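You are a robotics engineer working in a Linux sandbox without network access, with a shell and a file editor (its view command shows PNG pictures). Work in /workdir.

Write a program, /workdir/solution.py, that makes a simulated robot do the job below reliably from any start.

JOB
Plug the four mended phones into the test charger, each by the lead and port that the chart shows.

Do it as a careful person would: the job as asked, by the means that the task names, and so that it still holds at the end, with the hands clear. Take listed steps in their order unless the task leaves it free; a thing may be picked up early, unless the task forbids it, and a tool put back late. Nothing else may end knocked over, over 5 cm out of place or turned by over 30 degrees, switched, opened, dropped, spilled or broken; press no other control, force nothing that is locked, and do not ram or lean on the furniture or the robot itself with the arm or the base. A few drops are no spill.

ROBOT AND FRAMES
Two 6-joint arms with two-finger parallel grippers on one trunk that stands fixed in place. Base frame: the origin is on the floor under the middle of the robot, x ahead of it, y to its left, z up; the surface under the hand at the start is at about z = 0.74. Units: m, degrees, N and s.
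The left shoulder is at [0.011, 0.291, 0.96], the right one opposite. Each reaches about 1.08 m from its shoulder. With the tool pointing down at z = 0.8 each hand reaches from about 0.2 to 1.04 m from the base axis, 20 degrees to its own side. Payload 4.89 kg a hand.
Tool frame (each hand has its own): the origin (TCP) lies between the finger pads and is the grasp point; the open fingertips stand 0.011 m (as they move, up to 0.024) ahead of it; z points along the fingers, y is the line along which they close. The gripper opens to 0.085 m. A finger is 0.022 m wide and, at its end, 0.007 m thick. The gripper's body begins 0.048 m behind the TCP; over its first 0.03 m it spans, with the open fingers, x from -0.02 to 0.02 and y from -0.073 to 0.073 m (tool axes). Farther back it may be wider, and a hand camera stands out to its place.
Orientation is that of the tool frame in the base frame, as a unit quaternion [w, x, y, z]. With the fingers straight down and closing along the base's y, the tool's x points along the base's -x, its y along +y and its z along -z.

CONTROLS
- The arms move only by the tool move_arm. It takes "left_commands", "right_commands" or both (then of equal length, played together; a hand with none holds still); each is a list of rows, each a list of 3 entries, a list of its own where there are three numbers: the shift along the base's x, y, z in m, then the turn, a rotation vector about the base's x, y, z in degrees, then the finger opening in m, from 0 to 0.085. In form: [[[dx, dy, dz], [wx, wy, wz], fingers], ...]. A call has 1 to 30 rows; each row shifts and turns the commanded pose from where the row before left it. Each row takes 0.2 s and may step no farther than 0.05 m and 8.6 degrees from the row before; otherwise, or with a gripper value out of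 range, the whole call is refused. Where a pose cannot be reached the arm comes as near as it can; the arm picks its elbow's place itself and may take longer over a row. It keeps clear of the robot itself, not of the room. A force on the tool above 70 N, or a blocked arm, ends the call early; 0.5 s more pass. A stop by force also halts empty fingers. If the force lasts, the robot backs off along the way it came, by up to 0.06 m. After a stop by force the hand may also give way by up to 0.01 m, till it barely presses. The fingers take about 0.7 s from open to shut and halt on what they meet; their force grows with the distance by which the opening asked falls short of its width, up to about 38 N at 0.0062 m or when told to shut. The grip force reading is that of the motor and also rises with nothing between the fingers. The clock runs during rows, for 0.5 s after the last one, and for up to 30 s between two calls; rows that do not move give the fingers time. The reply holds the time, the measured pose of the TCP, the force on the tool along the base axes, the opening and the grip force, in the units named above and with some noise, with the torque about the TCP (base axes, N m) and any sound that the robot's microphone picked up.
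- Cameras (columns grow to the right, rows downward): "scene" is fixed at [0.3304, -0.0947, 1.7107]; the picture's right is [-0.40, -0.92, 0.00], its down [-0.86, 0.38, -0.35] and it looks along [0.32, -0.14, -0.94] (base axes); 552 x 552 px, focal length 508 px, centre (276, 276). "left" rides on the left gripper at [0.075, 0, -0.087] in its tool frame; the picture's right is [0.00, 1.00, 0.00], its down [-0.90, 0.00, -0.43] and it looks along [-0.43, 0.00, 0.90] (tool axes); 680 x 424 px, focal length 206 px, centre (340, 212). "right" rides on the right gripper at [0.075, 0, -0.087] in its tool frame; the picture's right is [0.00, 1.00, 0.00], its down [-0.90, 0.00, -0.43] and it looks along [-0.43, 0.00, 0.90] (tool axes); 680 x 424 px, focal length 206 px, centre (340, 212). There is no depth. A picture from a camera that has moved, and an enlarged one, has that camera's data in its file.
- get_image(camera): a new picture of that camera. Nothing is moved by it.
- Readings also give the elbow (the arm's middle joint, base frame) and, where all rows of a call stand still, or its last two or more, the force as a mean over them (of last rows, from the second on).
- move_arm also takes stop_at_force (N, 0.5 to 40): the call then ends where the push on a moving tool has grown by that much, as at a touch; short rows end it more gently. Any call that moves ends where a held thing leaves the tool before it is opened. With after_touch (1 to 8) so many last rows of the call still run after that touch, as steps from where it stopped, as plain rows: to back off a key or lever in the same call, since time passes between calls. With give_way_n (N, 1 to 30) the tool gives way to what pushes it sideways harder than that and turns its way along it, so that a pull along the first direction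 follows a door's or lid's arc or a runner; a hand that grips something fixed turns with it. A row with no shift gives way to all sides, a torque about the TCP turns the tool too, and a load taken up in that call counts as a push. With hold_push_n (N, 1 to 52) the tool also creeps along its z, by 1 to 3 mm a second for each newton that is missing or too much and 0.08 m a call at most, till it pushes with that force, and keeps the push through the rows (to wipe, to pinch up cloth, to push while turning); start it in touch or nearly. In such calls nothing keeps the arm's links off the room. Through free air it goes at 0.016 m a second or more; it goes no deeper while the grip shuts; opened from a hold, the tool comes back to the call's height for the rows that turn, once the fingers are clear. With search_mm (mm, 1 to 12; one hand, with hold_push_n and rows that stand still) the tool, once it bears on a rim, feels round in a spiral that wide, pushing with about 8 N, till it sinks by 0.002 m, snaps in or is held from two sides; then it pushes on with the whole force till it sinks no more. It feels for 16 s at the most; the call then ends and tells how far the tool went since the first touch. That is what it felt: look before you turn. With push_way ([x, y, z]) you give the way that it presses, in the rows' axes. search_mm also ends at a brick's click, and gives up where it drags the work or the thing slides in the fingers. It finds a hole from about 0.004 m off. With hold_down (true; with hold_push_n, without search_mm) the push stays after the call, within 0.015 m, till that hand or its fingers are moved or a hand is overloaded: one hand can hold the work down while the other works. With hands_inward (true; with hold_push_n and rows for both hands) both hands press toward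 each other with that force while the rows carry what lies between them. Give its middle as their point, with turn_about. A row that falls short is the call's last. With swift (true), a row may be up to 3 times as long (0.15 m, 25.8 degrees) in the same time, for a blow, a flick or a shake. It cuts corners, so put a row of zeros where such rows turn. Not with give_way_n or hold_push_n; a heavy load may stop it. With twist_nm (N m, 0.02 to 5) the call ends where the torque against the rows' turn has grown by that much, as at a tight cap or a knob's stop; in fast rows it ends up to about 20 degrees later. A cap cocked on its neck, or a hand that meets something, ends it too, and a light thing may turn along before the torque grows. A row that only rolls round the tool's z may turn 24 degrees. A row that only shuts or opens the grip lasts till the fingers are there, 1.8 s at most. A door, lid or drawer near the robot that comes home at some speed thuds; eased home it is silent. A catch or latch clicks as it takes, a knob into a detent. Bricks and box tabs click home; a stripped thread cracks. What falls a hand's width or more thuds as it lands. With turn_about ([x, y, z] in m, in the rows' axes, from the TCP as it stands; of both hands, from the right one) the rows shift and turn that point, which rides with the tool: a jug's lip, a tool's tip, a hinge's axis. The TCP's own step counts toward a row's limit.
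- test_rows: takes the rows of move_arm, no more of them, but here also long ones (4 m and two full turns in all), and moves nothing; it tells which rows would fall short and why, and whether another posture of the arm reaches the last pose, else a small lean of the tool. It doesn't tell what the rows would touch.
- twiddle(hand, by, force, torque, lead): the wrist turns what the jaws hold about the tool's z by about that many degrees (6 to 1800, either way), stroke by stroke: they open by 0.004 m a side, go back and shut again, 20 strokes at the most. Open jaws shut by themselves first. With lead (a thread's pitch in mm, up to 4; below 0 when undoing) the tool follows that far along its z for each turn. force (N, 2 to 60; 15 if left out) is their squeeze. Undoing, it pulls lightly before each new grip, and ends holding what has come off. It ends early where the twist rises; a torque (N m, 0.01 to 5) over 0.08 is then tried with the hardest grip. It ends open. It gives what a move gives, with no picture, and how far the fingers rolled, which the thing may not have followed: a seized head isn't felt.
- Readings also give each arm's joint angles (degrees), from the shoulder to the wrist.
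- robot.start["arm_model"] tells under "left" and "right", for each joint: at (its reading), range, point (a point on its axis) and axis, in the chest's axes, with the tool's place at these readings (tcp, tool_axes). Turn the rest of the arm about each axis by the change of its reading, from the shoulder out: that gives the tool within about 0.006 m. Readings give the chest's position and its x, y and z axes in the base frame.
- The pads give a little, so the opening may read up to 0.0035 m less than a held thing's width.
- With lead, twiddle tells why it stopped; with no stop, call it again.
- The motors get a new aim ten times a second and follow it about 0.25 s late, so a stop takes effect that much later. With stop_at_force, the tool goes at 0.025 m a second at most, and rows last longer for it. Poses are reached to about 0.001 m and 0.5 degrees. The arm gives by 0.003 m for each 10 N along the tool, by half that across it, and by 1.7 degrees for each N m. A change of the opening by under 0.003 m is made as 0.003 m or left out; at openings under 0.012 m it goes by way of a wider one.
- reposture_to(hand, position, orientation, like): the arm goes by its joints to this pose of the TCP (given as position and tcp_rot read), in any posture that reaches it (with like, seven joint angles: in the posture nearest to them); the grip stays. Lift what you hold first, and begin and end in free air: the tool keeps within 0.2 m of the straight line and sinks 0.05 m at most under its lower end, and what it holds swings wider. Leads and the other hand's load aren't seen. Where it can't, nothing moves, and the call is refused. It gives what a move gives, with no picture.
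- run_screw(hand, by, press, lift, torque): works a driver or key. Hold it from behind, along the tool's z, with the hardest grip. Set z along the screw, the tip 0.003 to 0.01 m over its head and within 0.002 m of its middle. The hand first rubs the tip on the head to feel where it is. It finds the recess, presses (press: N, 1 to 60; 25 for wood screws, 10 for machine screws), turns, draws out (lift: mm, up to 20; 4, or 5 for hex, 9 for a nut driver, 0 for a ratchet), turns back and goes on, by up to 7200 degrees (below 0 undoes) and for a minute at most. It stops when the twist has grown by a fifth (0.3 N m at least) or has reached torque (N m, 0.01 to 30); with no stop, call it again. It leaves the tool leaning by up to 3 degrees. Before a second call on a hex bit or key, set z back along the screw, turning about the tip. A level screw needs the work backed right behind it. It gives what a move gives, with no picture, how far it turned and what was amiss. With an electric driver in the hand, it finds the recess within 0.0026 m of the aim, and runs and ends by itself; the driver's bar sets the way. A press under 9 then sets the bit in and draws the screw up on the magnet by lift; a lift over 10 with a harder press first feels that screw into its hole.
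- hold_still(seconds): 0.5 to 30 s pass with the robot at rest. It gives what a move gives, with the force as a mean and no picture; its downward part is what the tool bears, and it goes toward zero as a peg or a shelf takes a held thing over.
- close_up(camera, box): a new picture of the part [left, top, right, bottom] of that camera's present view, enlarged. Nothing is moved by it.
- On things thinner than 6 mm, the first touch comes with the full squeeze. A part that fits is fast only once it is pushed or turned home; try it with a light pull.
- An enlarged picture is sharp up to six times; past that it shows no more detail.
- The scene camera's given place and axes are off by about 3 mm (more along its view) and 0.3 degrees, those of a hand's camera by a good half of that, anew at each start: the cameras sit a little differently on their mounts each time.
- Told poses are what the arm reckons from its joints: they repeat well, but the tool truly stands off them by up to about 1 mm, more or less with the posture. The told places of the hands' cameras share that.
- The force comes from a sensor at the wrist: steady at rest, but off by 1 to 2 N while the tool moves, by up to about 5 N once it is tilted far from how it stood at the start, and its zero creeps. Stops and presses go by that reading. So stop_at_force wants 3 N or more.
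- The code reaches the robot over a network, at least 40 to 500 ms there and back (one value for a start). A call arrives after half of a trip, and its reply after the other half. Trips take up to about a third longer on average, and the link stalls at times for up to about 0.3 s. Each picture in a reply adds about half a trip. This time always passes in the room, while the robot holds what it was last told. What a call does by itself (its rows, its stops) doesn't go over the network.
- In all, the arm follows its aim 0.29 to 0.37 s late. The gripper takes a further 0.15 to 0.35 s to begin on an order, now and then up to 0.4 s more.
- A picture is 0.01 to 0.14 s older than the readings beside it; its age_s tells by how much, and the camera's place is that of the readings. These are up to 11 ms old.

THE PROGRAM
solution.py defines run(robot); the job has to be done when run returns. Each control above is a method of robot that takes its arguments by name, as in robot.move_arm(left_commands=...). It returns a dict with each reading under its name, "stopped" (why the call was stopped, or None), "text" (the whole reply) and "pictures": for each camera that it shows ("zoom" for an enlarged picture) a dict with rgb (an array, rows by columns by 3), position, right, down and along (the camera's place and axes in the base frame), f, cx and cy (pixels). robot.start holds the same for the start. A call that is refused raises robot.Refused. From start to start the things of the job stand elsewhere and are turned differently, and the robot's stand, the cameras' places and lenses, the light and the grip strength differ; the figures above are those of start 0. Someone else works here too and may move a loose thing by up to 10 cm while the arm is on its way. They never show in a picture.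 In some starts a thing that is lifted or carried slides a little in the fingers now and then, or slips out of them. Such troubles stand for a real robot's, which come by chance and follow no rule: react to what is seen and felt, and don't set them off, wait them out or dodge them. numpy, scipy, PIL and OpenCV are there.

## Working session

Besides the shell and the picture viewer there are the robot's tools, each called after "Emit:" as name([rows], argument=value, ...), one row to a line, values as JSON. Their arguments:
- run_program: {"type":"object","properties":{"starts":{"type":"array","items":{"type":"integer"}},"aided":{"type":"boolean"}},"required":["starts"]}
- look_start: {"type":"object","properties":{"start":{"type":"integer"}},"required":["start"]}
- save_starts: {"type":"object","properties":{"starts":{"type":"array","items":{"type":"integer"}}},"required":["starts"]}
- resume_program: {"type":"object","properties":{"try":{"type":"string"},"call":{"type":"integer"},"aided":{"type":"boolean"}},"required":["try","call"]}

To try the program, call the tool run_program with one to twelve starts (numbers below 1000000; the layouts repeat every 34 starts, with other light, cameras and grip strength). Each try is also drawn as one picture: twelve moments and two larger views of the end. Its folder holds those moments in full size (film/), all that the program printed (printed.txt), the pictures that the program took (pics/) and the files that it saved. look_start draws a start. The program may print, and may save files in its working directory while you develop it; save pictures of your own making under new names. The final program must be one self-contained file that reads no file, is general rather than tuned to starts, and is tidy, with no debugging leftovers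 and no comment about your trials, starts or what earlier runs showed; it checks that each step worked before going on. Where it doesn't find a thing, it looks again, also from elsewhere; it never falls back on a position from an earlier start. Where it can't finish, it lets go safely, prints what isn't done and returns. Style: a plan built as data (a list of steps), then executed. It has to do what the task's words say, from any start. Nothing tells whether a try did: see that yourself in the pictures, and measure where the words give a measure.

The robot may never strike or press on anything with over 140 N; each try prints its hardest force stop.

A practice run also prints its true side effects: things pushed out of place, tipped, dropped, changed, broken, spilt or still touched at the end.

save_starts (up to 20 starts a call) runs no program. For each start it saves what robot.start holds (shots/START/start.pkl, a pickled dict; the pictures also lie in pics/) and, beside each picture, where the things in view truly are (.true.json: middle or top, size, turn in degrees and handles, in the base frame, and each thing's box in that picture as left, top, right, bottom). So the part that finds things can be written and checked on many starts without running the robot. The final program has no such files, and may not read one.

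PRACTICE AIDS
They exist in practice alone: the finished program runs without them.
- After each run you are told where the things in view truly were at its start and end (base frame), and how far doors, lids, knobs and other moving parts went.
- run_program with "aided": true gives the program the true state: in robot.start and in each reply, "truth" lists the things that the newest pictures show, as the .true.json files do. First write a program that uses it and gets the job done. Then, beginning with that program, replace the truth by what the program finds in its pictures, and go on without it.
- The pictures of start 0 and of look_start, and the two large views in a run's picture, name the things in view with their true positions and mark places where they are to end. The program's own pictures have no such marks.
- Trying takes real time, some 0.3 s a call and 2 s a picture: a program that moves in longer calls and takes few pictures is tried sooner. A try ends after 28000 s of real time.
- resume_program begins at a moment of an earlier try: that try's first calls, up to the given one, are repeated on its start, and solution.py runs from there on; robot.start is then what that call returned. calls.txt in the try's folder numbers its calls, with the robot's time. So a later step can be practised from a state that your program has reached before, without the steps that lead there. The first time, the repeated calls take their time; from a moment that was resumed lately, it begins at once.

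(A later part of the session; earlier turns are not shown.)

Emit:
run_program(starts=[0,1,2,4,6,7,8,9,10,11,12,31], aided=true)

```text
start 0: the program ran to its end; ended at 960 s after 405 calls; force stops 0; side effects: none; picture: runs/015_start0/film.png
truly, at the start (base frame, m): yellow lead middle [0.534, -0.126, 0.743]; wide yellow plug middle [0.627, -0.091, 0.744], turned -80.0 degrees; slim yellow plug middle [0.636, -0.139, 0.744], turned -86.0 degrees; blue lead middle [0.534, -0.196, 0.742]; wide blue plug middle [0.636, -0.194, 0.744], turned -104.0 degrees; slim blue plug middle [0.624, -0.243, 0.744], turned -104.0 degrees; orange lead middle [0.483, -0.274, 0.742]; wide orange plug middle [0.584, -0.284, 0.744], turned -110.0 degrees; slim orange plug middle [0.566, -0.331, 0.744], turned -110.0 degrees; red lead middle [0.644, 0.032, 0.742]; wide red plug middle [0.741, 0.064, 0.744], turned -86.0 degrees; slim red plug middle [0.744, 0.014, 0.744], turned -86.0 degrees; plus contact middle [0.622, 0.121, 0.755], turned -90.0 degrees; heat sensor middle [0.686, 0.115, 0.755], turned -90.0 degrees; white phone middle [0.803, -0.042, 0.816], turned -90.0 degrees; bridge contact middle [0.556, 0.121, 0.755], turned -90.0 degrees
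truly, at the end (base frame, m): yellow lead middle [0.801, -0.078, 0.869]; wide yellow plug middle [0.726, -0.099, 0.789], turned 90.0 degrees; slim yellow plug middle [0.803, -0.124, 0.899], turned 88.0 degrees; blue lead middle [0.749, -0.055, 0.854]; wide blue plug middle [0.726, -0.143, 0.788], turned 90.0 degrees; slim blue plug middle [0.803, -0.042, 0.899], turned 90.0 degrees; orange lead middle [0.802, -0.198, 0.879]; wide orange plug middle [0.726, -0.187, 0.789], turned 90.0 degrees; slim orange plug middle [0.803, -0.287, 0.899], turned 90.0 degrees; red lead middle [0.777, -0.202, 0.873]; wide red plug middle [0.726, -0.231, 0.789], turned 91.0 degrees; slim red plug middle [0.803, -0.206, 0.899], turned -90.0 degrees; black phone middle [0.803, -0.206, 0.816], turned -90.0 degrees; green phone middle [0.803, -0.288, 0.816], turned -90.0 degrees; pink phone middle [0.803, -0.124, 0.816], turned -90.0 degrees; white phone middle [0.803, -0.042, 0.816], turned -90.0 degrees

start 1: the program ran to its end; ended at 1003 s after 418 calls; force stops 0; side effects: none; picture: runs/015_start1/film.png
truly, at the start (base frame, m): yellow lead middle [0.618, -0.088, 0.744]; wide yellow plug middle [0.718, -0.072, 0.745], turned -94.0 degrees; slim yellow plug middle [0.713, -0.122, 0.744], turned -96.0 degrees; blue lead middle [0.659, -0.188, 0.742]; wide blue plug middle [0.76, -0.174, 0.744], turned -96.0 degrees; slim blue plug middle [0.754, -0.224, 0.744], turned -96.0 degrees; orange lead middle [0.679, -0.391, 0.742]; wide orange plug middle [0.771, -0.348, 0.744], turned -79.0 degrees; slim orange plug middle [0.78, -0.397, 0.744], turned -79.0 degrees; red lead middle [0.653, -0.041, 0.742]; wide red plug middle [0.738, 0.015, 0.744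], turned -70.0 degrees; slim red plug middle [0.755, -0.032, 0.744], turned -71.0 degrees; minus contact middle [0.656, 0.169, 0.755], turned -90.0 degrees; bridge contact middle [0.656, 0.121, 0.755], turned -90.0 degrees; bridge contact middle [0.722, 0.169, 0.755], turned -90.0 degrees; plus contact middle [0.722, 0.121, 0.755], turned -90.0 degrees
truly, at the end (base frame, m): yellow lead middle [0.88, -0.073, 0.886]; wide yellow plug middle [0.826, -0.099, 0.789], turned 90.0 degrees; slim yellow plug middle [0.903, -0.124, 0.899], turned 91.0 degrees; blue lead middle [0.85, -0.053, 0.854]; wide blue plug middle [0.826, -0.143, 0.789], turned 90.0 degrees; slim blue plug middle [0.903, -0.042, 0.899], turned 89.0 degrees; orange lead middle [0.858, -0.268, 0.849]; wide orange plug middle [0.826, -0.187, 0.789], turned 89.0 degrees; slim orange plug middle [0.903, -0.288, 0.899], turned 91.0 degrees; red lead middle [0.863, -0.191, 0.858]; wide red plug middle [0.826, -0.231, 0.788], turned 91.0 degrees; slim red plug middle [0.903, -0.206, 0.899], turned 90.0 degrees; black phone middle [0.903, -0.206, 0.816], turned -90.0 degrees; green phone middle [0.903, -0.288, 0.816], turned -90.0 degrees; pink phone middle [0.903, -0.124, 0.816], turned -90.0 degrees; white phone middle [0.903, -0.042, 0.816], turned -90.0 degrees

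start 2: the program ran to its end; ended at 1120 s after 509 calls; force stops 0; side effects: none; picture: runs/015_start2/film.png
truly, at the start (base frame, m): yellow lead middle [0.643, -0.157, 0.742]; wide yellow plug middle [0.742, -0.134, 0.744], turned -91.0 degrees; slim yellow plug middle [0.741, -0.184, 0.744], turned -91.0 degrees; blue lead middle [0.627, -0.251, 0.742]; wide blue plug middle [0.728, -0.235, 0.744], turned -95.0 degrees; slim blue plug middle [0.723, -0.284, 0.744], turned -95.0 degrees; orange lead middle [0.667, -0.474, 0.742]; wide orange plug middle [0.746, -0.41, 0.744], turned -65.0 degrees; slim orange plug middle [0.767, -0.455, 0.744], turned -65.0 degrees; red lead middle [0.636, -0.032, 0.742]; wide red plug middle [0.733, -0.001, 0.744], turned -87.0 degrees; slim red plug middle [0.736, -0.051, 0.744], turned -87.0 degrees; bridge contact middle [0.656, 0.071, 0.755], turned -90.0 degrees; plus contact middle [0.722, 0.071, 0.755], turned -90.0 degrees; minus contact middle [0.656, 0.119, 0.755], turned -90.0 degrees; bridge contact middle [0.722, 0.119, 0.755], turned -90.0 degrees
truly, at the end (base frame, m): yellow lead middle [0.901, -0.127, 0.869]; wide yellow plug middle [0.826, -0.149, 0.789], turned 91.0 degrees; slim yellow plug middle [0.903, -0.174, 0.899], turned 89.0 degrees; blue lead middle [0.85, -0.103, 0.854]; wide blue plug middle [0.826, -0.193, 0.789], turned 91.0 degrees; slim blue plug middle [0.903, -0.092, 0.899], turned 89.0 degrees; orange lead middle [0.858, -0.317, 0.849]; wide orange plug middle [0.826, -0.237, 0.789], turned 90.0 degrees; slim orange plug middle [0.903, -0.338, 0.899], turned 91.0 degrees; red lead middle [0.858, -0.244, 0.856]; wide red plug middle [0.826, -0.281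, 0.789], turned 90.0 degrees; slim red plug middle [0.903, -0.256, 0.899], turned 89.0 degrees; black phone middle [0.903, -0.256, 0.816], turned -90.0 degrees; green phone middle [0.904, -0.338, 0.816], turned -90.0 degrees; pink phone middle [0.903, -0.174, 0.816], turned -90.0 degrees; white phone middle [0.903, -0.092, 0.816], turned -90.0 degrees
the fingers did not get the plug by its sides

start 4: the program ran to its end; ended at 877 s after 422 calls; force stops 0; side effects: none; picture: runs/015_start4/film.png
truly, at the start (base frame, m): yellow lead middle [0.632, -0.096, 0.742]; wide yellow plug middle [0.732, -0.079, 0.744], turned -95.0 degrees; slim yellow plug middle [0.728, -0.129, 0.744], turned -95.0 degrees; blue lead middle [0.664, -0.194, 0.742]; wide blue plug middle [0.765, -0.191, 0.744], turned -102.0 degrees; slim blue plug middle [0.754, -0.239, 0.744], turned -102.0 degrees; orange lead middle [0.65, -0.347, 0.742]; wide orange plug middle [0.751, -0.332, 0.744], turned -96.0 degrees; slim orange plug middle [0.745, -0.382, 0.744], turned -96.0 degrees; red lead middle [0.554, 0.042, 0.741]; wide red plug middle [0.653, 0.021, 0.744], turned -116.0 degrees; slim red plug middle [0.632, -0.023, 0.744], turned -116.0 degrees; bridge contact middle [0.656, 0.121, 0.755], turned -90.0 degrees; minus contact middle [0.656, 0.169, 0.755], turned -90.0 degrees; plus contact middle [0.722, 0.121, 0.755], turned -90.0 degrees; bridge contact middle [0.722, 0.169, 0.755], turned -90.0 degrees
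truly, at the end (base frame, m): yellow lead middle [0.875, -0.068, 0.868]; wide yellow plug middle [0.826, -0.099, 0.789], turned 90.0 degrees; slim yellow plug middle [0.903, -0.124, 0.899], turned 90.0 degrees; blue lead middle [0.85, -0.053, 0.854]; wide blue plug middle [0.826, -0.143, 0.788], turned 91.0 degrees; slim blue plug middle [0.903, -0.042, 0.899], turned 89.0 degrees; orange lead middle [0.897, -0.198, 0.885]; wide orange plug middle [0.826, -0.187, 0.789], turned 91.0 degrees; slim orange plug middle [0.903, -0.288, 0.899], turned 89.0 degrees; red lead middle [0.885, -0.186, 0.887]; wide red plug middle [0.826, -0.231, 0.788], turned 90.0 degrees; slim red plug middle [0.902, -0.206, 0.899], turned 89.0 degrees; black phone middle [0.903, -0.206, 0.816], turned -90.0 degrees; green phone middle [0.903, -0.288, 0.816], turned -90.0 degrees; pink phone middle [0.903, -0.124, 0.816], turned -90.0 degrees; white phone middle [0.903, -0.042, 0.816], turned -90.0 degrees

start 6: the program ran to its end; ended at 1119 s after 451 calls; force stops 0; side effects: none; picture: runs/015_start6/film.png
truly, at the start (base frame, m): yellow lead middle [0.609, -0.093, 0.745]; wide yellow plug middle [0.71, -0.062, 0.745], turned -84.0 degrees; slim yellow plug middle [0.705, -0.111, 0.745], turned -84.0 degrees; blue lead middle [0.65, -0.14, 0.742]; wide blue plug middle [0.751, -0.158, 0.744], turned -115.0 degrees; slim blue plug middle [0.729, -0.203, 0.744], turned -116.0 degrees; orange lead middle [0.694, -0.404, 0.742]; wide orange plug middle [0.757, -0.325, 0.744], turned -53.0 degrees; slim orange plug middle [0.787, -0.365, 0.744], turned -53.0 degrees; red lead middle [0.641, -0.032, 0.742]; wide red plug middle [0.716, 0.039, 0.744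], turned -61.0 degrees; slim red plug middle [0.739, -0.006, 0.744], turned -61.0 degrees; bridge contact middle [0.656, 0.121, 0.755], turned -90.0 degrees; plus contact middle [0.722, 0.121, 0.755], turned -90.0 degrees; minus contact middle [0.656, 0.169, 0.755], turned -90.0 degrees; bridge contact middle [0.722, 0.169, 0.755], turned -90.0 degrees
truly, at the end (base frame, m): yellow lead middle [0.882, -0.075, 0.886]; wide yellow plug middle [0.826, -0.099, 0.789], turned 90.0 degrees; slim yellow plug middle [0.903, -0.124, 0.899], turned 90.0 degrees; blue lead middle [0.851, -0.053, 0.854]; wide blue plug middle [0.826, -0.143, 0.789], turned 90.0 degrees; slim blue plug middle [0.903, -0.042, 0.899], turned 90.0 degrees; orange lead middle [0.859, -0.266, 0.848]; wide orange plug middle [0.826, -0.187, 0.789], turned 90.0 degrees; slim orange plug middle [0.903, -0.288, 0.899], turned 91.0 degrees; red lead middle [0.875, -0.235, 0.849]; wide red plug middle [0.826, -0.231, 0.788], turned 89.0 degrees; slim red plug middle [0.903, -0.206, 0.899], turned -90.0 degrees; black phone middle [0.903, -0.206, 0.816], turned -90.0 degrees; green phone middle [0.903, -0.288, 0.816], turned -90.0 degrees; pink phone middle [0.903, -0.124, 0.816], turned -90.0 degrees; white phone middle [0.903, -0.042, 0.816], turned -90.0 degrees
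the right hand was held up on its way

start 7: the program ran to its end; ended at 1104 s after 497 calls; force stops 0; side effects: none; picture: runs/015_start7/film.png
truly, at the start (base frame, m): yellow lead middle [0.629, -0.163, 0.743]; wide yellow plug middle [0.709, -0.101, 0.744], turned -67.0 degrees; slim yellow plug middle [0.729, -0.147, 0.744], turned -67.0 degrees; blue lead middle [0.635, -0.209, 0.743]; wide blue plug middle [0.745, -0.218, 0.744], turned -103.0 degrees; slim blue plug middle [0.714, -0.258, 0.744], turned -107.0 degrees; orange lead middle [0.615, -0.38, 0.742]; wide orange plug middle [0.705, -0.334, 0.744], turned -77.0 degrees; slim orange plug middle [0.716, -0.383, 0.744], turned -77.0 degrees; red lead middle [0.691, 0.0, 0.742]; wide red plug middle [0.797, 0.0, 0.744], turned -117.0 degrees; slim red plug middle [0.774, -0.044, 0.744], turned -117.0 degrees; minus contact middle [0.656, 0.119, 0.755], turned -90.0 degrees; bridge contact middle [0.656, 0.071, 0.755], turned -90.0 degrees; bridge contact middle [0.722, 0.119, 0.755], turned -90.0 degrees; plus contact middle [0.722, 0.071, 0.755], turned -90.0 degrees
truly, at the end (base frame, m): yellow lead middle [0.85, -0.213, 0.856]; wide yellow plug middle [0.826, -0.149, 0.789], turned 88.0 degrees; slim yellow plug middle [0.903, -0.175, 0.899], turned 93.0 degrees; blue lead middle [0.873, -0.166, 0.871]; wide blue plug middle [0.826, -0.192, 0.789], turned -91.0 degrees; slim blue plug middle [0.903, -0.092, 0.899], turned -90.0 degrees; orange lead middle [0.861, -0.312, 0.851]; wide orange plug middle [0.826, -0.236, 0.789], turned 90.0 degrees; slim orange plug middle [0.903, -0.338, 0.899], turned 90.0 degrees; red lead middle [0.877, -0.228, 0.883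]; wide red plug middle [0.826, -0.281, 0.788], turned 90.0 degrees; slim red plug middle [0.903, -0.256, 0.899], turned 88.0 degrees; black phone middle [0.903, -0.256, 0.816], turned -90.0 degrees; green phone middle [0.904, -0.338, 0.816], turned -90.0 degrees; pink phone middle [0.903, -0.174, 0.816], turned -90.0 degrees; white phone middle [0.903, -0.092, 0.816], turned -90.0 degrees

start 8: the program ran to its end; ended at 1264 s after 601 calls; force stops 0; side effects: none; picture: runs/015_start8/film.png
truly, at the start (base frame, m): yellow lead middle [0.666, -0.162, 0.742]; wide yellow plug middle [0.741, -0.094, 0.744], turned -63.0 degrees; slim yellow plug middle [0.765, -0.138, 0.744], turned -62.0 degrees; blue lead middle [0.649, -0.197, 0.744]; wide blue plug middle [0.75, -0.202, 0.745], turned -107.0 degrees; slim blue plug middle [0.736, -0.249, 0.744], turned -105.0 degrees; orange lead middle [0.654, -0.362, 0.742]; wide orange plug middle [0.756, -0.363, 0.744], turned -105.0 degrees; slim orange plug middle [0.743, -0.412, 0.744], turned -105.0 degrees; red lead middle [0.708, 0.004, 0.742]; wide red plug middle [0.806, 0.033, 0.744], turned -88.0 degrees; slim red plug middle [0.808, -0.017, 0.744], turned -88.0 degrees; bridge contact middle [0.656, 0.121, 0.755], turned -90.0 degrees; minus contact middle [0.656, 0.169, 0.755], turned -90.0 degrees; plus contact middle [0.722, 0.121, 0.755], turned -90.0 degrees; bridge contact middle [0.722, 0.169, 0.755], turned -90.0 degrees
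truly, at the end (base frame, m): yellow lead middle [0.816, -0.19, 0.781]; wide yellow plug middle [0.826, -0.099, 0.789], turned 90.0 degrees; slim yellow plug middle [0.792, -0.143, 0.746], turned 172.0 degrees; blue lead middle [0.883, -0.06, 0.853]; wide blue plug middle [0.826, -0.143, 0.788], turned 91.0 degrees; slim blue plug middle [0.903, -0.042, 0.899], turned 90.0 degrees; orange lead middle [0.898, -0.198, 0.882]; wide orange plug middle [0.826, -0.187, 0.789], turned 90.0 degrees; slim orange plug middle [0.903, -0.288, 0.899], turned 89.0 degrees; red lead middle [0.887, -0.188, 0.887]; wide red plug middle [0.826, -0.231, 0.789], turned 90.0 degrees; slim red plug middle [0.902, -0.208, 0.9], turned 91.0 degrees; black phone middle [0.902, -0.206, 0.816], turned -90.0 degrees; pink phone middle [0.903, -0.124, 0.816], turned -90.0 degrees; green phone middle [0.903, -0.288, 0.816], turned -90.0 degrees; white phone middle [0.903, -0.042, 0.816], turned -90.0 degrees
the fingers did not get the lead
the lead cannot be taken as it lies
the lead cannot be taken as it lies
the lead cannot be taken as it lies
the lead cannot be taken as it lies
the lead cannot be taken as it lies
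the lead cannot be taken as it lies
the lead cannot be taken as it lies
the lead cannot be taken as it lies
there is no room to lay the plug
Not done: the yellow lead into the pink phone.

start 9: the program ran to its end; ended at 999 s after 443 calls; force stops 0; side effects: none; picture: runs/015_start9/film.png
truly, at the start (base frame, m): yellow lead middle [0.538, -0.055, 0.742]; wide yellow plug middle [0.639, -0.053, 0.744], turned -103.0 degrees; slim yellow plug middle [0.627, -0.102, 0.744], turned -103.0 degrees; blue lead middle [0.567, -0.173, 0.742]; wide blue plug middle [0.669, -0.172, 0.744], turned -104.0 degrees; slim blue plug middle [0.656, -0.221, 0.744], turned -104.0 degrees; orange lead middle [0.473, -0.289, 0.742]; wide orange plug middle [0.575, -0.29, 0.744], turned -105.0 degrees; slim orange plug middle [0.562, -0.338, 0.744], turned -105.0 degrees; red lead middle [0.502, 0.05, 0.742]; wide red plug middle [0.603, 0.045, 0.744], turned -107.0 degrees; slim red plug middle [0.588, -0.003, 0.744], turned -107.0 degrees; bridge contact middle [0.556, 0.121, 0.755], turned -90.0 degrees; minus contact middle [0.556, 0.169, 0.755], turned -90.0 degrees; plus contact middle [0.622, 0.121, 0.755], turned -90.0 degrees; bridge contact middle [0.622, 0.169, 0.755], turned -90.0 degrees
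truly, at the end (base frame, m): yellow lead middle [0.773, -0.069, 0.869]; wide yellow plug middle [0.726, -0.099, 0.789], turned 90.0 degrees; slim yellow plug middle [0.803, -0.124, 0.899], turned 88.0 degrees; blue lead middle [0.75, -0.052, 0.855]; wide blue plug middle [0.726, -0.143, 0.789], turned 90.0 degrees; slim blue plug middle [0.803, -0.042, 0.899], turned 88.0 degrees; orange lead middle [0.797, -0.198, 0.885]; wide orange plug middle [0.726, -0.187, 0.788], turned 90.0 degrees; slim orange plug middle [0.803, -0.288, 0.899], turned 90.0 degrees; red lead middle [0.771, -0.182, 0.864]; wide red plug middle [0.726, -0.231, 0.789], turned 91.0 degrees; slim red plug middle [0.801, -0.206, 0.899], turned 88.0 degrees; black phone middle [0.802, -0.206, 0.816], turned -90.0 degrees; green phone middle [0.803, -0.288, 0.816], turned -90.0 degrees; pink phone middle [0.803, -0.124, 0.816], turned -90.0 degrees; white phone middle [0.803, -0.042, 0.816], turned -90.0 degrees

start 10: the program ran to its end; ended at 991 s after 471 calls; force stops 0; side effects: none; picture: runs/015_start10/film.png
truly, at the start (base frame, m): yellow lead middle [0.614, -0.112, 0.743]; wide yellow plug middle [0.718, -0.152, 0.744], turned -122.0 degrees; slim yellow plug middle [0.671, -0.186, 0.744], turned -121.0 degrees; blue lead middle [0.658, -0.228, 0.742]; wide blue plug middle [0.762, -0.224, 0.744], turned -106.0 degrees; slim blue plug middle [0.748, -0.272, 0.744], turned -106.0 degrees; orange lead middle [0.702, -0.435, 0.742]; wide orange plug middle [0.802, -0.416, 0.744], turned -94.0 degrees; slim orange plug middle [0.798, -0.466, 0.744], turned -94.0 degrees; red lead middle [0.604, -0.079, 0.743]; wide red plug middle [0.696, -0.046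, 0.744], turned -86.0 degrees; slim red plug middle [0.708, -0.103, 0.745], turned -91.0 degrees; bridge contact middle [0.656, 0.071, 0.755], turned -90.0 degrees; minus contact middle [0.656, 0.119, 0.755], turned -90.0 degrees; plus contact middle [0.722, 0.071, 0.755], turned -90.0 degrees; bridge contact middle [0.722, 0.119, 0.755], turned -90.0 degrees
truly, at the end (base frame, m): yellow lead middle [0.874, -0.117, 0.871]; wide yellow plug middle [0.826, -0.149, 0.789], turned 90.0 degrees; slim yellow plug middle [0.903, -0.174, 0.899], turned 88.0 degrees; blue lead middle [0.855, -0.099, 0.854]; wide blue plug middle [0.826, -0.193, 0.788], turned 90.0 degrees; slim blue plug middle [0.903, -0.092, 0.899], turned 90.0 degrees; orange lead middle [0.857, -0.317, 0.849]; wide orange plug middle [0.826, -0.237, 0.789], turned 90.0 degrees; slim orange plug middle [0.903, -0.338, 0.899], turned 91.0 degrees; red lead middle [0.824, -0.26, 0.888]; wide red plug middle [0.826, -0.281, 0.789], turned -89.0 degrees; slim red plug middle [0.903, -0.256, 0.899], turned -90.0 degrees; black phone middle [0.903, -0.256, 0.816], turned -90.0 degrees; green phone middle [0.903, -0.338, 0.816], turned -90.0 degrees; pink phone middle [0.903, -0.174, 0.816], turned -90.0 degrees; white phone middle [0.903, -0.092, 0.816], turned -90.0 degrees
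the lead cannot be taken as it lies
the fingers came down on something

start 11: the program ran to its end; ended at 951 s after 426 calls; force stops 0; side effects: none; picture: runs/015_start11/film.png
truly, at the start (base frame, m): yellow lead middle [0.656, -0.059, 0.742]; wide yellow plug middle [0.757, -0.046, 0.744], turned -97.0 degrees; slim yellow plug middle [0.751, -0.096, 0.744], turned -97.0 degrees; blue lead middle [0.654, -0.206, 0.742]; wide blue plug middle [0.756, -0.198, 0.744], turned -100.0 degrees; slim blue plug middle [0.747, -0.247, 0.744], turned -100.0 degrees; orange lead middle [0.637, -0.34, 0.742]; wide orange plug middle [0.739, -0.343, 0.744], turned -106.0 degrees; slim orange plug middle [0.725, -0.391, 0.744], turned -106.0 degrees; red lead middle [0.616, 0.032, 0.742]; wide red plug middle [0.715, 0.056, 0.744], turned -91.0 degrees; slim red plug middle [0.715, 0.006, 0.744], turned -91.0 degrees; bridge contact middle [0.656, 0.121, 0.755], turned -90.0 degrees; plus contact middle [0.722, 0.121, 0.755], turned -90.0 degrees; minus contact middle [0.656, 0.169, 0.755], turned -90.0 degrees; bridge contact middle [0.722, 0.169, 0.755], turned -90.0 degrees
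truly, at the end (base frame, m): yellow lead middle [0.875, -0.068, 0.868]; wide yellow plug middle [0.826, -0.099, 0.789], turned 90.0 degrees; slim yellow plug middle [0.903, -0.124, 0.899], turned 90.0 degrees; blue lead middle [0.85, -0.053, 0.854]; wide blue plug middle [0.826, -0.143, 0.789], turned 91.0 degrees; slim blue plug middle [0.903, -0.042, 0.899], turned 89.0 degrees; orange lead middle [0.902, -0.199, 0.881]; wide orange plug middle [0.826, -0.187, 0.788], turned 91.0 degrees; slim orange plug middle [0.903, -0.288, 0.899], turned 90.0 degrees; red lead middle [0.875, -0.205, 0.862]; wide red plug middle [0.826, -0.231, 0.789], turned 91.0 degrees; slim red plug middle [0.903, -0.206, 0.899], turned -90.0 degrees; black phone middle [0.903, -0.206, 0.816], turned -90.0 degrees; green phone middle [0.903, -0.288, 0.816], turned -90.0 degrees; pink phone middle [0.903, -0.124, 0.816], turned -90.0 degrees; white phone middle [0.903, -0.042, 0.816], turned -90.0 degrees

start 12: the program ran to its end; ended at 1060 s after 463 calls; force stops 0; side effects: none; picture: runs/015_start12/film.png
truly, at the start (base frame, m): yellow lead middle [0.594, -0.126, 0.742]; wide yellow plug middle [0.688, -0.086, 0.744], turned -81.0 degrees; slim yellow plug middle [0.695, -0.135, 0.744], turned -81.0 degrees; blue lead middle [0.649, -0.166, 0.744]; wide blue plug middle [0.756, -0.166, 0.744], turned -115.0 degrees; slim blue plug middle [0.734, -0.211, 0.744], turned -115.0 degrees; orange lead middle [0.646, -0.398, 0.742]; wide orange plug middle [0.72, -0.328, 0.744], turned -61.0 degrees; slim orange plug middle [0.744, -0.371, 0.744], turned -61.0 degrees; red lead middle [0.634, -0.014, 0.742]; wide red plug middle [0.726, 0.029,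 0.744], turned -79.0 degrees; slim red plug middle [0.736, -0.02, 0.744], turned -79.0 degrees; bridge contact middle [0.656, 0.121, 0.755], turned -90.0 degrees; minus contact middle [0.656, 0.169, 0.755], turned -90.0 degrees; plus contact middle [0.722, 0.121, 0.755], turned -90.0 degrees; bridge contact middle [0.722, 0.169, 0.755], turned -90.0 degrees
truly, at the end (base frame, m): yellow lead middle [0.855, -0.135, 0.882]; wide yellow plug middle [0.826, -0.099, 0.789], turned 89.0 degrees; slim yellow plug middle [0.903, -0.124, 0.899], turned 92.0 degrees; blue lead middle [0.907, -0.091, 0.881]; wide blue plug middle [0.826, -0.143, 0.788], turned 90.0 degrees; slim blue plug middle [0.903, -0.042, 0.899], turned 90.0 degrees; orange lead middle [0.851, -0.268, 0.851]; wide orange plug middle [0.826, -0.187, 0.789], turned 90.0 degrees; slim orange plug middle [0.902, -0.288, 0.899], turned 91.0 degrees; red lead middle [0.855, -0.187, 0.861]; wide red plug middle [0.826, -0.231, 0.789], turned 91.0 degrees; slim red plug middle [0.903, -0.206, 0.899], turned 89.0 degrees; black phone middle [0.903, -0.206, 0.816], turned -90.0 degrees; green phone middle [0.903, -0.288, 0.816], turned -90.0 degrees; pink phone middle [0.903, -0.124, 0.816], turned -90.0 degrees; white phone middle [0.903, -0.042, 0.816], turned -90.0 degrees
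the right hand was held up on its way
the right hand was held up on its way

start 31: the program ran to its end; ended at 1755 s after 795 calls; force stops 0; side effects: none; picture: runs/015_start31/film.png
truly, at the start (base frame, m): yellow lead middle [0.638, -0.065, 0.742]; wide yellow plug middle [0.739, -0.07, 0.744], turned -105.0 degrees; slim yellow plug middle [0.725, -0.117, 0.744], turned -107.0 degrees; blue lead middle [0.604, -0.211, 0.742]; wide blue plug middle [0.706, -0.212, 0.744], turned -105.0 degrees; slim blue plug middle [0.693, -0.261, 0.744], turned -105.0 degrees; orange lead middle [0.731, -0.42, 0.742]; wide orange plug middle [0.817, -0.366, 0.744], turned -72.0 degrees; slim orange plug middle [0.832, -0.413, 0.744], turned -72.0 degrees; red lead middle [0.588, -0.001, 0.743]; wide red plug middle [0.689, 0.033, 0.744], turned -80.0 degrees; slim red plug middle [0.677, 0.009, 0.744], turned -68.0 degrees; minus contact middle [0.656, 0.169, 0.755], turned -90.0 degrees; bridge contact middle [0.656, 0.121, 0.755], turned -90.0 degrees; bridge contact middle [0.722, 0.169, 0.755], turned -90.0 degrees; plus contact middle [0.722, 0.121, 0.755], turned -90.0 degrees
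truly, at the end (base frame, m): yellow lead middle [0.876, -0.068, 0.867]; wide yellow plug middle [0.826, -0.099, 0.789], turned 90.0 degrees; slim yellow plug middle [0.903, -0.124, 0.899], turned 90.0 degrees; blue lead middle [0.85, -0.053, 0.854]; wide blue plug middle [0.826, -0.143, 0.788], turned 90.0 degrees; slim blue plug middle [0.903, -0.042, 0.899], turned 90.0 degrees; orange lead middle [0.857, -0.267, 0.849]; wide orange plug middle [0.826, -0.187, 0.789], turned 89.0 degrees; slim orange plug middle [0.903, -0.288, 0.899], turned 91.0 degrees; red lead middle [0.758, -0.193, 0.783]; wide red plug middle [0.826, -0.231, 0.789], turned 92.0 degrees; black phone middle [0.903, -0.206, 0.816], turned -90.0 degrees; pink phone middle [0.903, -0.124, 0.816], turned -90.0 degrees; white phone middle [0.903, -0.042, 0.816], turned -90.0 degrees; green phone middle [0.903, -0.288, 0.816], turned -90.0 degrees; charge test chart middle [1.104, -0.108, 0.933], turned -88.0 degrees
the fingers did not get the plug by its sides
Not done: the red lead into the black phone.
```

```bash
cd /workdir; F='^sight\|kept\|^fixture\|^ *\[\|tilt\|^review \[\]\|^char'; grep -v "$F" runs/015_start8/log.txt | cut -c1-150 | awk '/STEP the yellow/{p=1} /STEP the (blue|red|orange)/{p=0} p' | grep -v "^review"; echo ======; grep -v "$F" runs/015_start31/log.txt | cut -c1-150 | awk '/STEP the red/{p=1} p' | grep -v "^review"
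```

```text
STEP the yellow lead into port 1 0 (73.6, 5, 49)
  spot 0.07 0.36 wide p[ 0.7413 -0.0946  0.7444] head 27 pitch 0 roll -0 | wide yellow plug err [ 1.2 -0.1  0.4]
  spot 0.27 0.16 wide p[ 0.7659 -0.1385  0.7443] head 27 pitch 0 roll 0 | slim yellow plug err [ 1.8 -0.   0.3]
  spot 0.08 0.35 wide p[ 0.7413 -0.0946  0.7444] head 27 pitch 0 roll -0 | wide yellow plug err [ 1.2 -0.1  0.4]
  grasp (np.float64(1.6), 0.029)
  hover 0.13 wide p[ 0.7411 -0.0943  0.7445] head 27 pitch 0 roll -1 | wide yellow plug err [1.  0.1 0.5]
  closed 0.0169 [ 0.3  1.1 -1. ]
  inspect [0.04 0.08] [-0.6 -0.   0.4] [ 0.  -0.1  0. ]  wide yellow plug err [ 0.4  0.1 -0.4]
  push 20 [ 9.4  0.2 -0.2] snap 0.0173
STEP the yellow lead into the pink phone 0 (178.2, 12, 85)
  spot 0.19 1.0 slim p[ 0.7818 -0.1512  0.747 ] head 28 pitch 0 roll -87 | slim yellow plug err [ 0.1 -0.5  1. ]
  spot 0.19 1.0 slim p[ 0.7803 -0.152   0.7467] head 28 pitch 0 roll -23 | slim yellow plug err [-1.4 -1.4  0.7]
  grasp []
  lay_out 0.034 3.5
  closed 0.0007 [ 0.2 -0.4  0.9]
  TROUBLE the fingers did not get the lead
STEP the yellow lead into the pink phone 1 (224.1, 16, 110)
  spot 0.22 1.0 slim p[ 0.7935 -0.1399  0.748 ] head 94 pitch 1 roll -81 | slim yellow plug err [ 0.6 -0.6  2. ]
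  spot 0.51 1.0 slim p[ 0.8459 -0.1141  0.7601] head 39 pitch -67 roll 80 | wide yellow plug err [ 19.7 -15.3 -27.2]
  spot 0.18 1.0 slim p[ 0.7934 -0.14    0.7479] head 93 pitch -0 roll -81 | slim yellow plug err [ 0.4 -0.8  1.9]
  grasp []
  TROUBLE the lead cannot be taken as it lies
STEP the yellow lead into the pink phone 2 (262.7, 21, 133)
  spot 0.19 1.0 slim p[ 0.7937 -0.1396  0.7478] head 93 pitch 0 roll -80 | slim yellow plug err [ 0.8 -0.3  1.8]
  spot 0.28 1.0 slim p[ 0.7948 -0.1451  0.7464] head 91 pitch -4 roll -9 | slim yellow plug err [ 1.8 -5.9  0.4]
  spot 0.55 1.0 slim p[ 0.8467 -0.1061  0.7626] head 28 pitch -87 roll 66 | wide yellow plug err [ 20.7  -7.1 -24.7]
  spot 0.16 1.0 slim p[ 0.7937 -0.1401  0.7475] head 93 pitch -0 roll -84 | slim yellow plug err [ 0.8 -0.8  1.5]
  spot 0.23 1.0 slim p[ 0.7941 -0.145   0.7473] head 93 pitch -1 roll -86 | slim yellow plug err [ 1.1 -5.7  1.3]
  grasp []
  TROUBLE the lead cannot be taken as it lies
STEP the yellow lead into the pink phone 3 (300.6, 28, 156)
  spot 0.22 1.0 slim p[ 0.7931 -0.1402  0.7486] head 92 pitch 0 roll -79 | slim yellow plug err [ 0.1 -0.9  2.6]
  spot 0.34 1.0 slim p[ 0.795 -0.146  0.747] head -75 pitch -8 roll -11 | slim yellow plug err [ 1.9 -5.3  1.1]
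  spot 0.45 1.0 slim p[ 0.8283 -0.1017  0.7794] head 11 pitch -60 roll -35 | wide yellow plug err [ 2.  -2.7 -8. ]
  spot 0.21 1.0 slim p[ 0.7928 -0.1405  0.7484] head 92 pitch 0 roll -78 | slim yellow plug err [-0.2 -1.2  2.3]
  spot 0.33 1.0 slim p[ 0.7949 -0.1469  0.7465] head 99 pitch 9 roll 7 | slim yellow plug err [ 2.  -7.6  0.3]
  spot 0.45 1.0 slim p[ 0.8283 -0.102   0.7799] head -2 pitch -63 roll -48 | wide yellow plug err [ 2.  -3.  -7.5]
  grasp []
  TROUBLE the lead cannot be taken as it lies
STEP the yellow lead into the pink phone 4 (341.8, 34, 179)
  spot 0.2 1.0 slim p[ 0.7934 -0.1399  0.748 ] head 94 pitch 1 roll -79 | slim yellow plug err [ 0.4 -0.7  2. ]
  spot 0.45 1.0 slim p[ 0.7948 -0.1531  0.7473] head 93 pitch 0 roll -36 | slim yellow plug err [  1.8 -13.9   1.3]
  spot 0.47 1.0 slim p[ 0.8462 -0.1131  0.7595] head 42 pitch -57 roll 82 | wide yellow plug err [ 19.9 -14.3 -27.9]
  spot 0.18 1.0 slim p[ 0.7934 -0.1398  0.7479] head 94 pitch 0 roll -81 | slim yellow plug err [ 0.4 -0.5  1.9]
  grasp []
  TROUBLE the lead cannot be taken as it lies
STEP the yellow lead into the pink phone 5 (1010.3, 69, 460)
  spot 0.19 1.0 slim p[ 0.7929 -0.1429  0.7482] head 95 pitch 2 roll -76 | slim yellow plug err [ 0.9 -0.7  1.2]
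  spot 0.26 1.0 slim p[ 0.7939 -0.1477  0.7469] head 93 pitch -3 roll -7 | slim yellow plug err [ 2.  -5.4 -0.1]
  spot 0.16 1.0 slim p[ 0.7929 -0.143   0.7476] head 95 pitch -0 roll -78 | slim yellow plug err [ 0.9 -0.7  0.6]
  grasp []
  TROUBLE the lead cannot be taken as it lies
  review the red lead into port 4 0.06 [-1.6 -2.2  1.1]
  review the red lead into the black phone 0.15 [-1.4 -2.2 -0.3]
STEP the yellow lead into the pink phone 6 (1047.4, 75, 483)
  spot 0.21 1.0 slim p[ 0.7924 -0.1432  0.749 ] head 94 pitch 1 roll -74 | slim yellow plug err [ 0.4 -0.9  2. ]
  spot 0.28 1.0 slim p[ 0.7929 -0.1472  0.7487] head 95 pitch 1 roll -77 | slim yellow plug err [ 1.  -4.9  1.7]
  spot 0.19 1.0 slim p[ 0.7925 -0.1431  0.7486] head 94 pitch 0 roll -73 | slim yellow plug err [ 0.5 -0.9  1.6]
  spot 0.24 1.0 slim p[ 0.7933 -0.1458  0.7475] head 93 pitch -3 roll -18 | slim yellow plug err [ 1.3 -3.6  0.6]
  grasp []
  TROUBLE the lead cannot be taken as it lies
  review the red lead into port 4 0.07 [-1.8 -2.4  1.2]
  review the red lead into the black phone 0.15 [-1.9 -2.3 -0.6]
STEP the yellow lead into the pink phone 7 (1087.5, 81, 506)
  spot 0.2 1.0 slim p[ 0.7927 -0.1429  0.7483] head 96 pitch 2 roll -76 | slim yellow plug err [ 0.8 -0.6  1.3]
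  spot 0.18 1.0 slim p[ 0.7926 -0.1426  0.7478] head 95 pitch 0 roll -77 | slim yellow plug err [ 0.6 -0.4  0.8]
  grasp []
  TROUBLE the lead cannot be taken as it lies
  review the red lead into port 4 0.06 [-1.8 -2.1  1.1]
  review the red lead into the black phone 0.15 [-1.6 -2.2 -0.2]
STEP the yellow lead into the pink phone 8 (1125.4, 85, 529)
  spot 0.18 1.0 slim p[ 0.7931 -0.1431  0.7479] head 95 pitch 0 roll -76 | slim yellow plug err [ 1.2 -0.8  0.9]
  spot 0.3 1.0 slim p[ 0.7944 -0.1502  0.7464] head 92 pitch -4 roll -7 | slim yellow plug err [ 2.5 -8.  -0.6]
  spot 0.17 1.0 slim p[ 0.7928 -0.1428  0.7475] head 95 pitch 0 roll -79 | slim yellow plug err [ 0.9 -0.6  0.5]
  spot 0.24 1.0 slim p[ 0.7934 -0.1483  0.7475] head 94 pitch -1 roll -83 | slim yellow plug err [ 1.5 -6.1  0.5]
  grasp []
  TROUBLE the lead cannot be taken as it lies
  review the red lead into port 4 0.07 [-2.6 -2.   0.6]
  review the red lead into the black phone 0.14 [-2.1 -2.1 -0.9]
  review the red lead into port 4 0.06 [-2.6 -2.   0.6]
STEP the yellow lead into the pink phone 9 (1204.9, 92, 572)
  spot 0.19 1.0 slim p[ 0.792  -0.1427  0.7488] head 95 pitch 1 roll -75 | slim yellow plug err [ 0.1 -0.4  2.8]
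  spot 0.28 1.0 slim p[ 0.793  -0.1464  0.7478] head 94 pitch 0 roll -39 | slim yellow plug err [ 1.  -4.2  1.8]
  spot 0.17 1.0 slim p[ 0.7922 -0.1428  0.7483] head 94 pitch 0 roll -75 | slim yellow plug err [ 0.2 -0.5  2.3]
  spot 0.24 1.0 slim p[ 0.7932 -0.1461  0.7471] head 92 pitch -4 roll -18 | slim yellow plug err [ 1.2 -3.8  1.1]
  grasp []
  lay_out 0.154 15.8
  closed 0.0025 [ 0.6 -0.1  0.9]
  TROUBLE there is no room to lay the plug
  review the red lead into the black phone 0.15 [-1.7 -2.1 -1.4]
======
STEP the red lead into port 4 0 (884.0, 49, 385)
  spot 0.32 0.46 wide p[0.6874 0.0319 0.7441] head -145 pitch 0 roll 0 | wide red plug err [-2.4 -1.6  0.1]
  spot 0.39 0.32 wide p[0.6784 0.0122 0.7505] head 1 pitch -34 roll -2 | slim red plug err [1.2 2.2 6. ]
  spot 0.39 0.57 wide p[0.6789 0.0124 0.754 ] head -32 pitch -61 roll 35 | slim red plug err [1.3 2.2 9.1]
  grasp None
  lay_out 0.042 4.2
  closed 0.0029 [-0.9  0.4  0.3]
  lay_pose [-0.112  0.16  -0.036] 0 0
STEP the red lead into port 4 1 (944.5, 56, 414)
  spot 0.07 0.35 wide p[ 0.7584 -0.0005  0.7456] head 6 pitch -3 roll -0 | wide red plug err [0.4 0.7 0.5]
  spot 0.35 0.15 wide p[0.7056 0.0154 0.7441] head 64 pitch 0 roll 0 | slim red plug err [1.1 1.3 0.1]
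  spot 0.45 0.42 wide p[0.7    0.0065 0.7486] head 56 pitch 0 roll -73 | slim red plug err [-4.4 -7.6  4.6]
  spot 0.06 0.36 wide p[ 0.7588 -0.0004  0.7452] head 6 pitch -3 roll -1 | wide red plug err [0.8 0.7 0.1]
  spot 0.33 0.14 wide p[0.706  0.0156 0.7438] head 60 pitch 0 roll 4 | slim red plug err [ 1.5  1.5 -0.2]
  grasp (np.float64(0.0), 0.029)
  hover 0.07 wide p[ 0.7586 -0.0006  0.7452] head 6 pitch -3 roll -0 | wide red plug err [0.6 0.5 0.2]
  closed 0.0168 [-0.6  0.7 -0.4]
  inspect [0.06 0.29] [-0.6  0.3 -0. ] [-0.1 -0.   0. ]  wide red plug err [ 0.8  0.3 -0.4]
  push 20 [ 9.3 -0.  -0.8] snap 0.0171
STEP the red lead into the black phone 0 (1068.3, 67, 457)
  spot 0.1 1.0 slim p[ 0.7064 -0.0731  0.7491] head 115 pitch -7 roll -88 | slim red plug err [0.7 0.2 1.2]
  spot 0.09 1.0 slim p[ 0.7064 -0.0732  0.7488] head 115 pitch -6 roll -89 | slim red plug err [0.8 0.2 0.9]
  grasp []
  lay_out 0.0 0.4
  closed 0.0081 [ 0.7 -0.3 -0.3]
  lay_pose [-0.217 -0.104 -0.036] 130 -52
STEP the red lead into the black phone 1 (1143.0, 70, 491)
  spot 0.13 1.0 slim p[ 0.6256 -0.2441  0.7484] head -174 pitch -8 roll 84 | slim red plug err [ 0.3  0.9 -0.5]
  spot 0.12 1.0 slim p[ 0.6252 -0.2442  0.7483] head -174 pitch -7 roll 83 | slim red plug err [-0.   0.9 -0.6]
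  grasp []
  lay_out 0.0 0.0
  closed 0.0081 [ 0.1 -0.2 -0.7]
  lay_pose [-0.207  0.009 -0.036] 160 52
STEP the red lead into the black phone 2 (1210.0, 75, 525)
  spot 0.11 1.0 slim p[ 0.6162 -0.163   0.7497] head 150 pitch -11 roll -89 | slim red plug err [-0.1  0.6  0.9]
  spot 0.09 1.0 slim p[ 0.6162 -0.1629  0.7494] head 149 pitch -13 roll -90 | slim red plug err [-0.2  0.8  0.6]
  grasp []
  lay_out 0.0 0.2
  closed 0.0081 [ 0.7  0.1 -0.3]
  lay_pose [-0.217 -0.104 -0.036] 130 -52
STEP the red lead into the black phone 3 (1275.9, 79, 559)
  spot 0.13 1.0 slim p[ 0.6231 -0.2424  0.749 ] head -178 pitch -12 roll 86 | slim red plug err [-0.1  0.6  0.1]
  spot 0.13 1.0 slim p[ 0.6232 -0.2425  0.7489] head -178 pitch -12 roll 85 | slim red plug err [-0.   0.6  0.1]
  grasp []
  lay_out 0.0 0.0
  closed 0.0081 [0.3 0.2 0.6]
  lay_pose [-0.207  0.009 -0.036] 160 52
STEP the red lead into the black phone 4 (1343.6, 84, 593)
  spot 0.1 1.0 slim p[ 0.6178 -0.1625  0.7494] head 147 pitch -13 roll -88 | slim red plug err [0.5 0.1 0.5]
  spot 0.1 1.0 slim p[ 0.618  -0.1625  0.7493] head 147 pitch -13 roll -88 | slim red plug err [0.6 0.1 0.4]
  grasp []
  lay_out 0.0 0.2
  closed 0.0081 [ 0.3 -0.5 -0.1]
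  lay_pose [-0.217 -0.104 -0.036] 130 -52
STEP the red lead into the black phone 5 (1413.3, 89, 627)
  spot 0.13 1.0 slim p[ 0.6181 -0.2489  0.7496] head -176 pitch -14 roll -89 | slim red plug err [-0.2  0.1  0.8]
  spot 0.11 1.0 slim p[ 0.618  -0.249   0.7493] head -176 pitch -15 roll -90 | slim red plug err [-0.2  0.1  0.5]
  spot 0.15 1.0 slim p[ 0.6192 -0.2489  0.7496] head -176 pitch -15 roll -89 | slim red plug err [1.  0.1 0.8]
  grasp []
  lay_out 0.0 0.0
  closed 0.0081 [-0.8  0.3  0.4]
  lay_pose [-0.207  0.009 -0.036] 160 52
STEP the red lead into the black phone 6 (1481.6, 95, 661)
  spot 0.1 1.0 slim p[ 0.6176 -0.1618  0.7493] head 145 pitch -14 roll 88 | slim red plug err [0.1 0.7 0.5]
  spot 0.1 1.0 slim p[ 0.6177 -0.1619  0.7493] head 145 pitch -14 roll 88 | slim red plug err [0.3 0.7 0.5]
  spot 0.1 1.0 slim p[ 0.6174 -0.1617  0.7496] head 145 pitch -14 roll 88 | slim red plug err [-0.   0.8  0.8]
  grasp []
  lay_out 0.0 0.2
  closed 0.0081 [0.4 0.2 0.6]
  lay_pose [-0.217 -0.104 -0.036] 130 -52
STEP the red lead into the black phone 7 (1555.2, 100, 695)
  spot 0.12 1.0 slim p[ 0.6221 -0.2483  0.7497] head -178 pitch -17 roll -87 | slim red plug err [-0.2  0.7 -0.1]
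  spot 0.44 1.0 slim p[ 0.8501 -0.2142  0.7566] head 126 pitch 57 roll 57 | wide red plug err [ 24.3  16.5 -33. ]
  spot 0.11 1.0 slim p[ 0.6221 -0.2484  0.7498] head -178 pitch -17 roll -87 | slim red plug err [-0.2  0.7  0.1]
  grasp []
  lay_out 0.0 0.0
  closed 0.0081 [ 0.1 -0.1 -0.7]
  lay_pose [-0.207  0.009 -0.036] 160 52
STEP the red lead into the black phone 8 (1623.8, 104, 729)
  spot 0.09 1.0 slim p[ 0.6168 -0.1642  0.7499] head 144 pitch -14 roll -89 | slim red plug err [0.4 0.4 0.1]
  spot 0.09 1.0 slim p[ 0.6167 -0.1642  0.7496] head 144 pitch -15 roll -89 | slim red plug err [ 0.3  0.4 -0.2]
  grasp []
  lay_out 0.0 0.2
  closed 0.0081 [-0.2 -0.1 -0.1]
  lay_pose [-0.217 -0.104 -0.036] 130 -52
STEP the red lead into the black phone 9 (1689.4, 109, 763)
  spot 0.15 1.0 slim p[ 0.6212 -0.2486  0.7494] head -176 pitch -15 roll -89 | slim red plug err [-0.1  0.4 -0.4]
  spot 0.55 1.0 slim p[ 0.7976 -0.1737  0.775 ] head -135 pitch -61 roll -65 | wide orange plug err [-28.1  13.6 -13.4]
  spot 0.13 1.0 slim p[ 0.6212 -0.2487  0.7491] head -177 pitch -15 roll 90 | slim red plug err [-0.1  0.3 -0.7]
  grasp []
  lay_out 0.0 0.0
  closed 0.0081 [ 0.3 -0.2  0.3]
  lay_pose [-0.207  0.009 -0.036] 160 52
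```

```bash
cd /workdir; grep -B6 -A3 "held up" runs/015_start{6,12}/log.txt | grep -v "kept\|review" | cut -c10-230; grep -h "  review" runs/015*/log.txt | cut -c1-100 | sort | uniq -c | sort -rn | head -20
```

```text
start6/log.txt-  grasp []
start6/log.txt-  lay_out 0.0 0.1
start6/log.txt-  closed 0.0144 [0.5 0.2 0.3]
start6/log.txt-  lay_pose [-0.191 -0.044 -0.036] -150 0
start6/log.txt-  arm None stopped in row 3 (right hand): the held thing left the tool; the commanded pose is now the measured one
start6/log.txt-  short [ 0.7087 -0.0894  0.8061] [ 0.7086 -0.0894  0.8052] [ 16.4  43.4  81.  124.5  90.1  -4.5]
start6/log.txt:  TROUBLE the right hand was held up on its way
start6/log.txt-STEP the yellow lead into the pink phone 1 (274.4, 21, 125)

start12/log.txt-  spot 0.1 0.37 wide p[ 0.6858 -0.0866  0.7444] head 9 pitch -0 roll -3 | wide yellow plug err [-1.2 -0.4  0.3]
start12/log.txt-  grasp (np.float64(0.2), 0.029)
start12/log.txt-  hover 0.06 wide p[ 0.6865 -0.0864  0.7443] head 9 pitch -0 roll -3 | wide yellow plug err [-0.5 -0.3  0.3]
start12/log.txt-  closed 0.0168 [-0.7  0.3  0.3]
start12/log.txt-  arm None stopped in row 5 (right hand): the held thing left the tool; the commanded pose is now the measured one
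start12/log.txt-  short [ 0.6741 -0.0879  0.8863] [ 0.6744 -0.0879  0.8545] [  19.2   33.2  106.9  169.4   95.4 -171. ]
start12/log.txt:  TROUBLE the right hand was held up on its way
start12/log.txt-STEP the yellow lead into port 1 1 (135.1, 11, 78)

start12/log.txt-  spot 0.28 0.11 wide p[ 0.7336 -0.2116  0.7451] head -26 pitch 0 roll 90 | slim blue plug err [ 0.5 -1.1  1.1]
start12/log.txt-  grasp (np.float64(0.9), 0.029)
start12/log.txt-  hover 0.05 wide p[ 0.7547 -0.1658  0.7436] head -24 pitch 0 roll 0 | wide blue plug err [-0.4 -0.2 -0.4]
start12/log.txt-  closed 0.0168 [-0.5  0.8  0.4]
start12/log.txt-  arm None stopped in row 5 (right hand): the held thing left the tool; the commanded pose is now the measured one
start12/log.txt-  short [ 0.7433 -0.1601  0.8864] [ 0.7428 -0.1603  0.852 ] [  16.5   38.3   95.8  158.   109.2 -143.4]
start12/log.txt:  TROUBLE the right hand was held up on its way
      1   review the yellow lead into the pink phone 0.14 [-1.3  0.3 -1. ]
      1   review the yellow lead into the pink phone 0.14 [-1.2 -0.1 -1.5]
      1   review the yellow lead into the pink phone 0.08 [-1.3 -0.1 -0.1]
      1   review the yellow lead into the pink phone 0.07 [-1.2 -0.1 -0.4]
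      1   review the yellow lead into port 1 0.1 [1.3 0.  0.4]
      1   review the red lead into the black phone 0.26 [-0.1  0.2 -1.2]
      1   review the red lead into the black phone 0.15 [-1.9 -2.3 -0.6]
      1   review the red lead into the black phone 0.15 [-1.7 -2.1 -1.4]
      1   review the red lead into the black phone 0.15 [-1.7 -2.  -0.8]
      1   review the red lead into the black phone 0.15 [-1.6 -2.2 -0.2]
      1   review the red lead into the black phone 0.15 [-1.4 -2.2 -0.3]
      1   review the red lead into the black phone 0.14 [-2.1 -2.1 -0.9]
      1   review the red lead into the black phone 0.14 [-2.  -1.9 -1.7]
      1   review the red lead into the black phone 0.13 [ 0.3 -0.  -2.5]
      1   review the red lead into port 4 0.07 [-2.6 -2.   0.6]
      1   review the red lead into port 4 0.07 [-1.8 -2.4  1.2]
      1   review the red lead into port 4 0.06 [-2.6 -2.   0.6]
      1   review the red lead into port 4 0.06 [-2.1 -1.9  0.6]
      1   review the red lead into port 4 0.06 [-1.8 -2.1  1.1]
      1   review the red lead into port 4 0.06 [-1.8 -2.   1.1]
```

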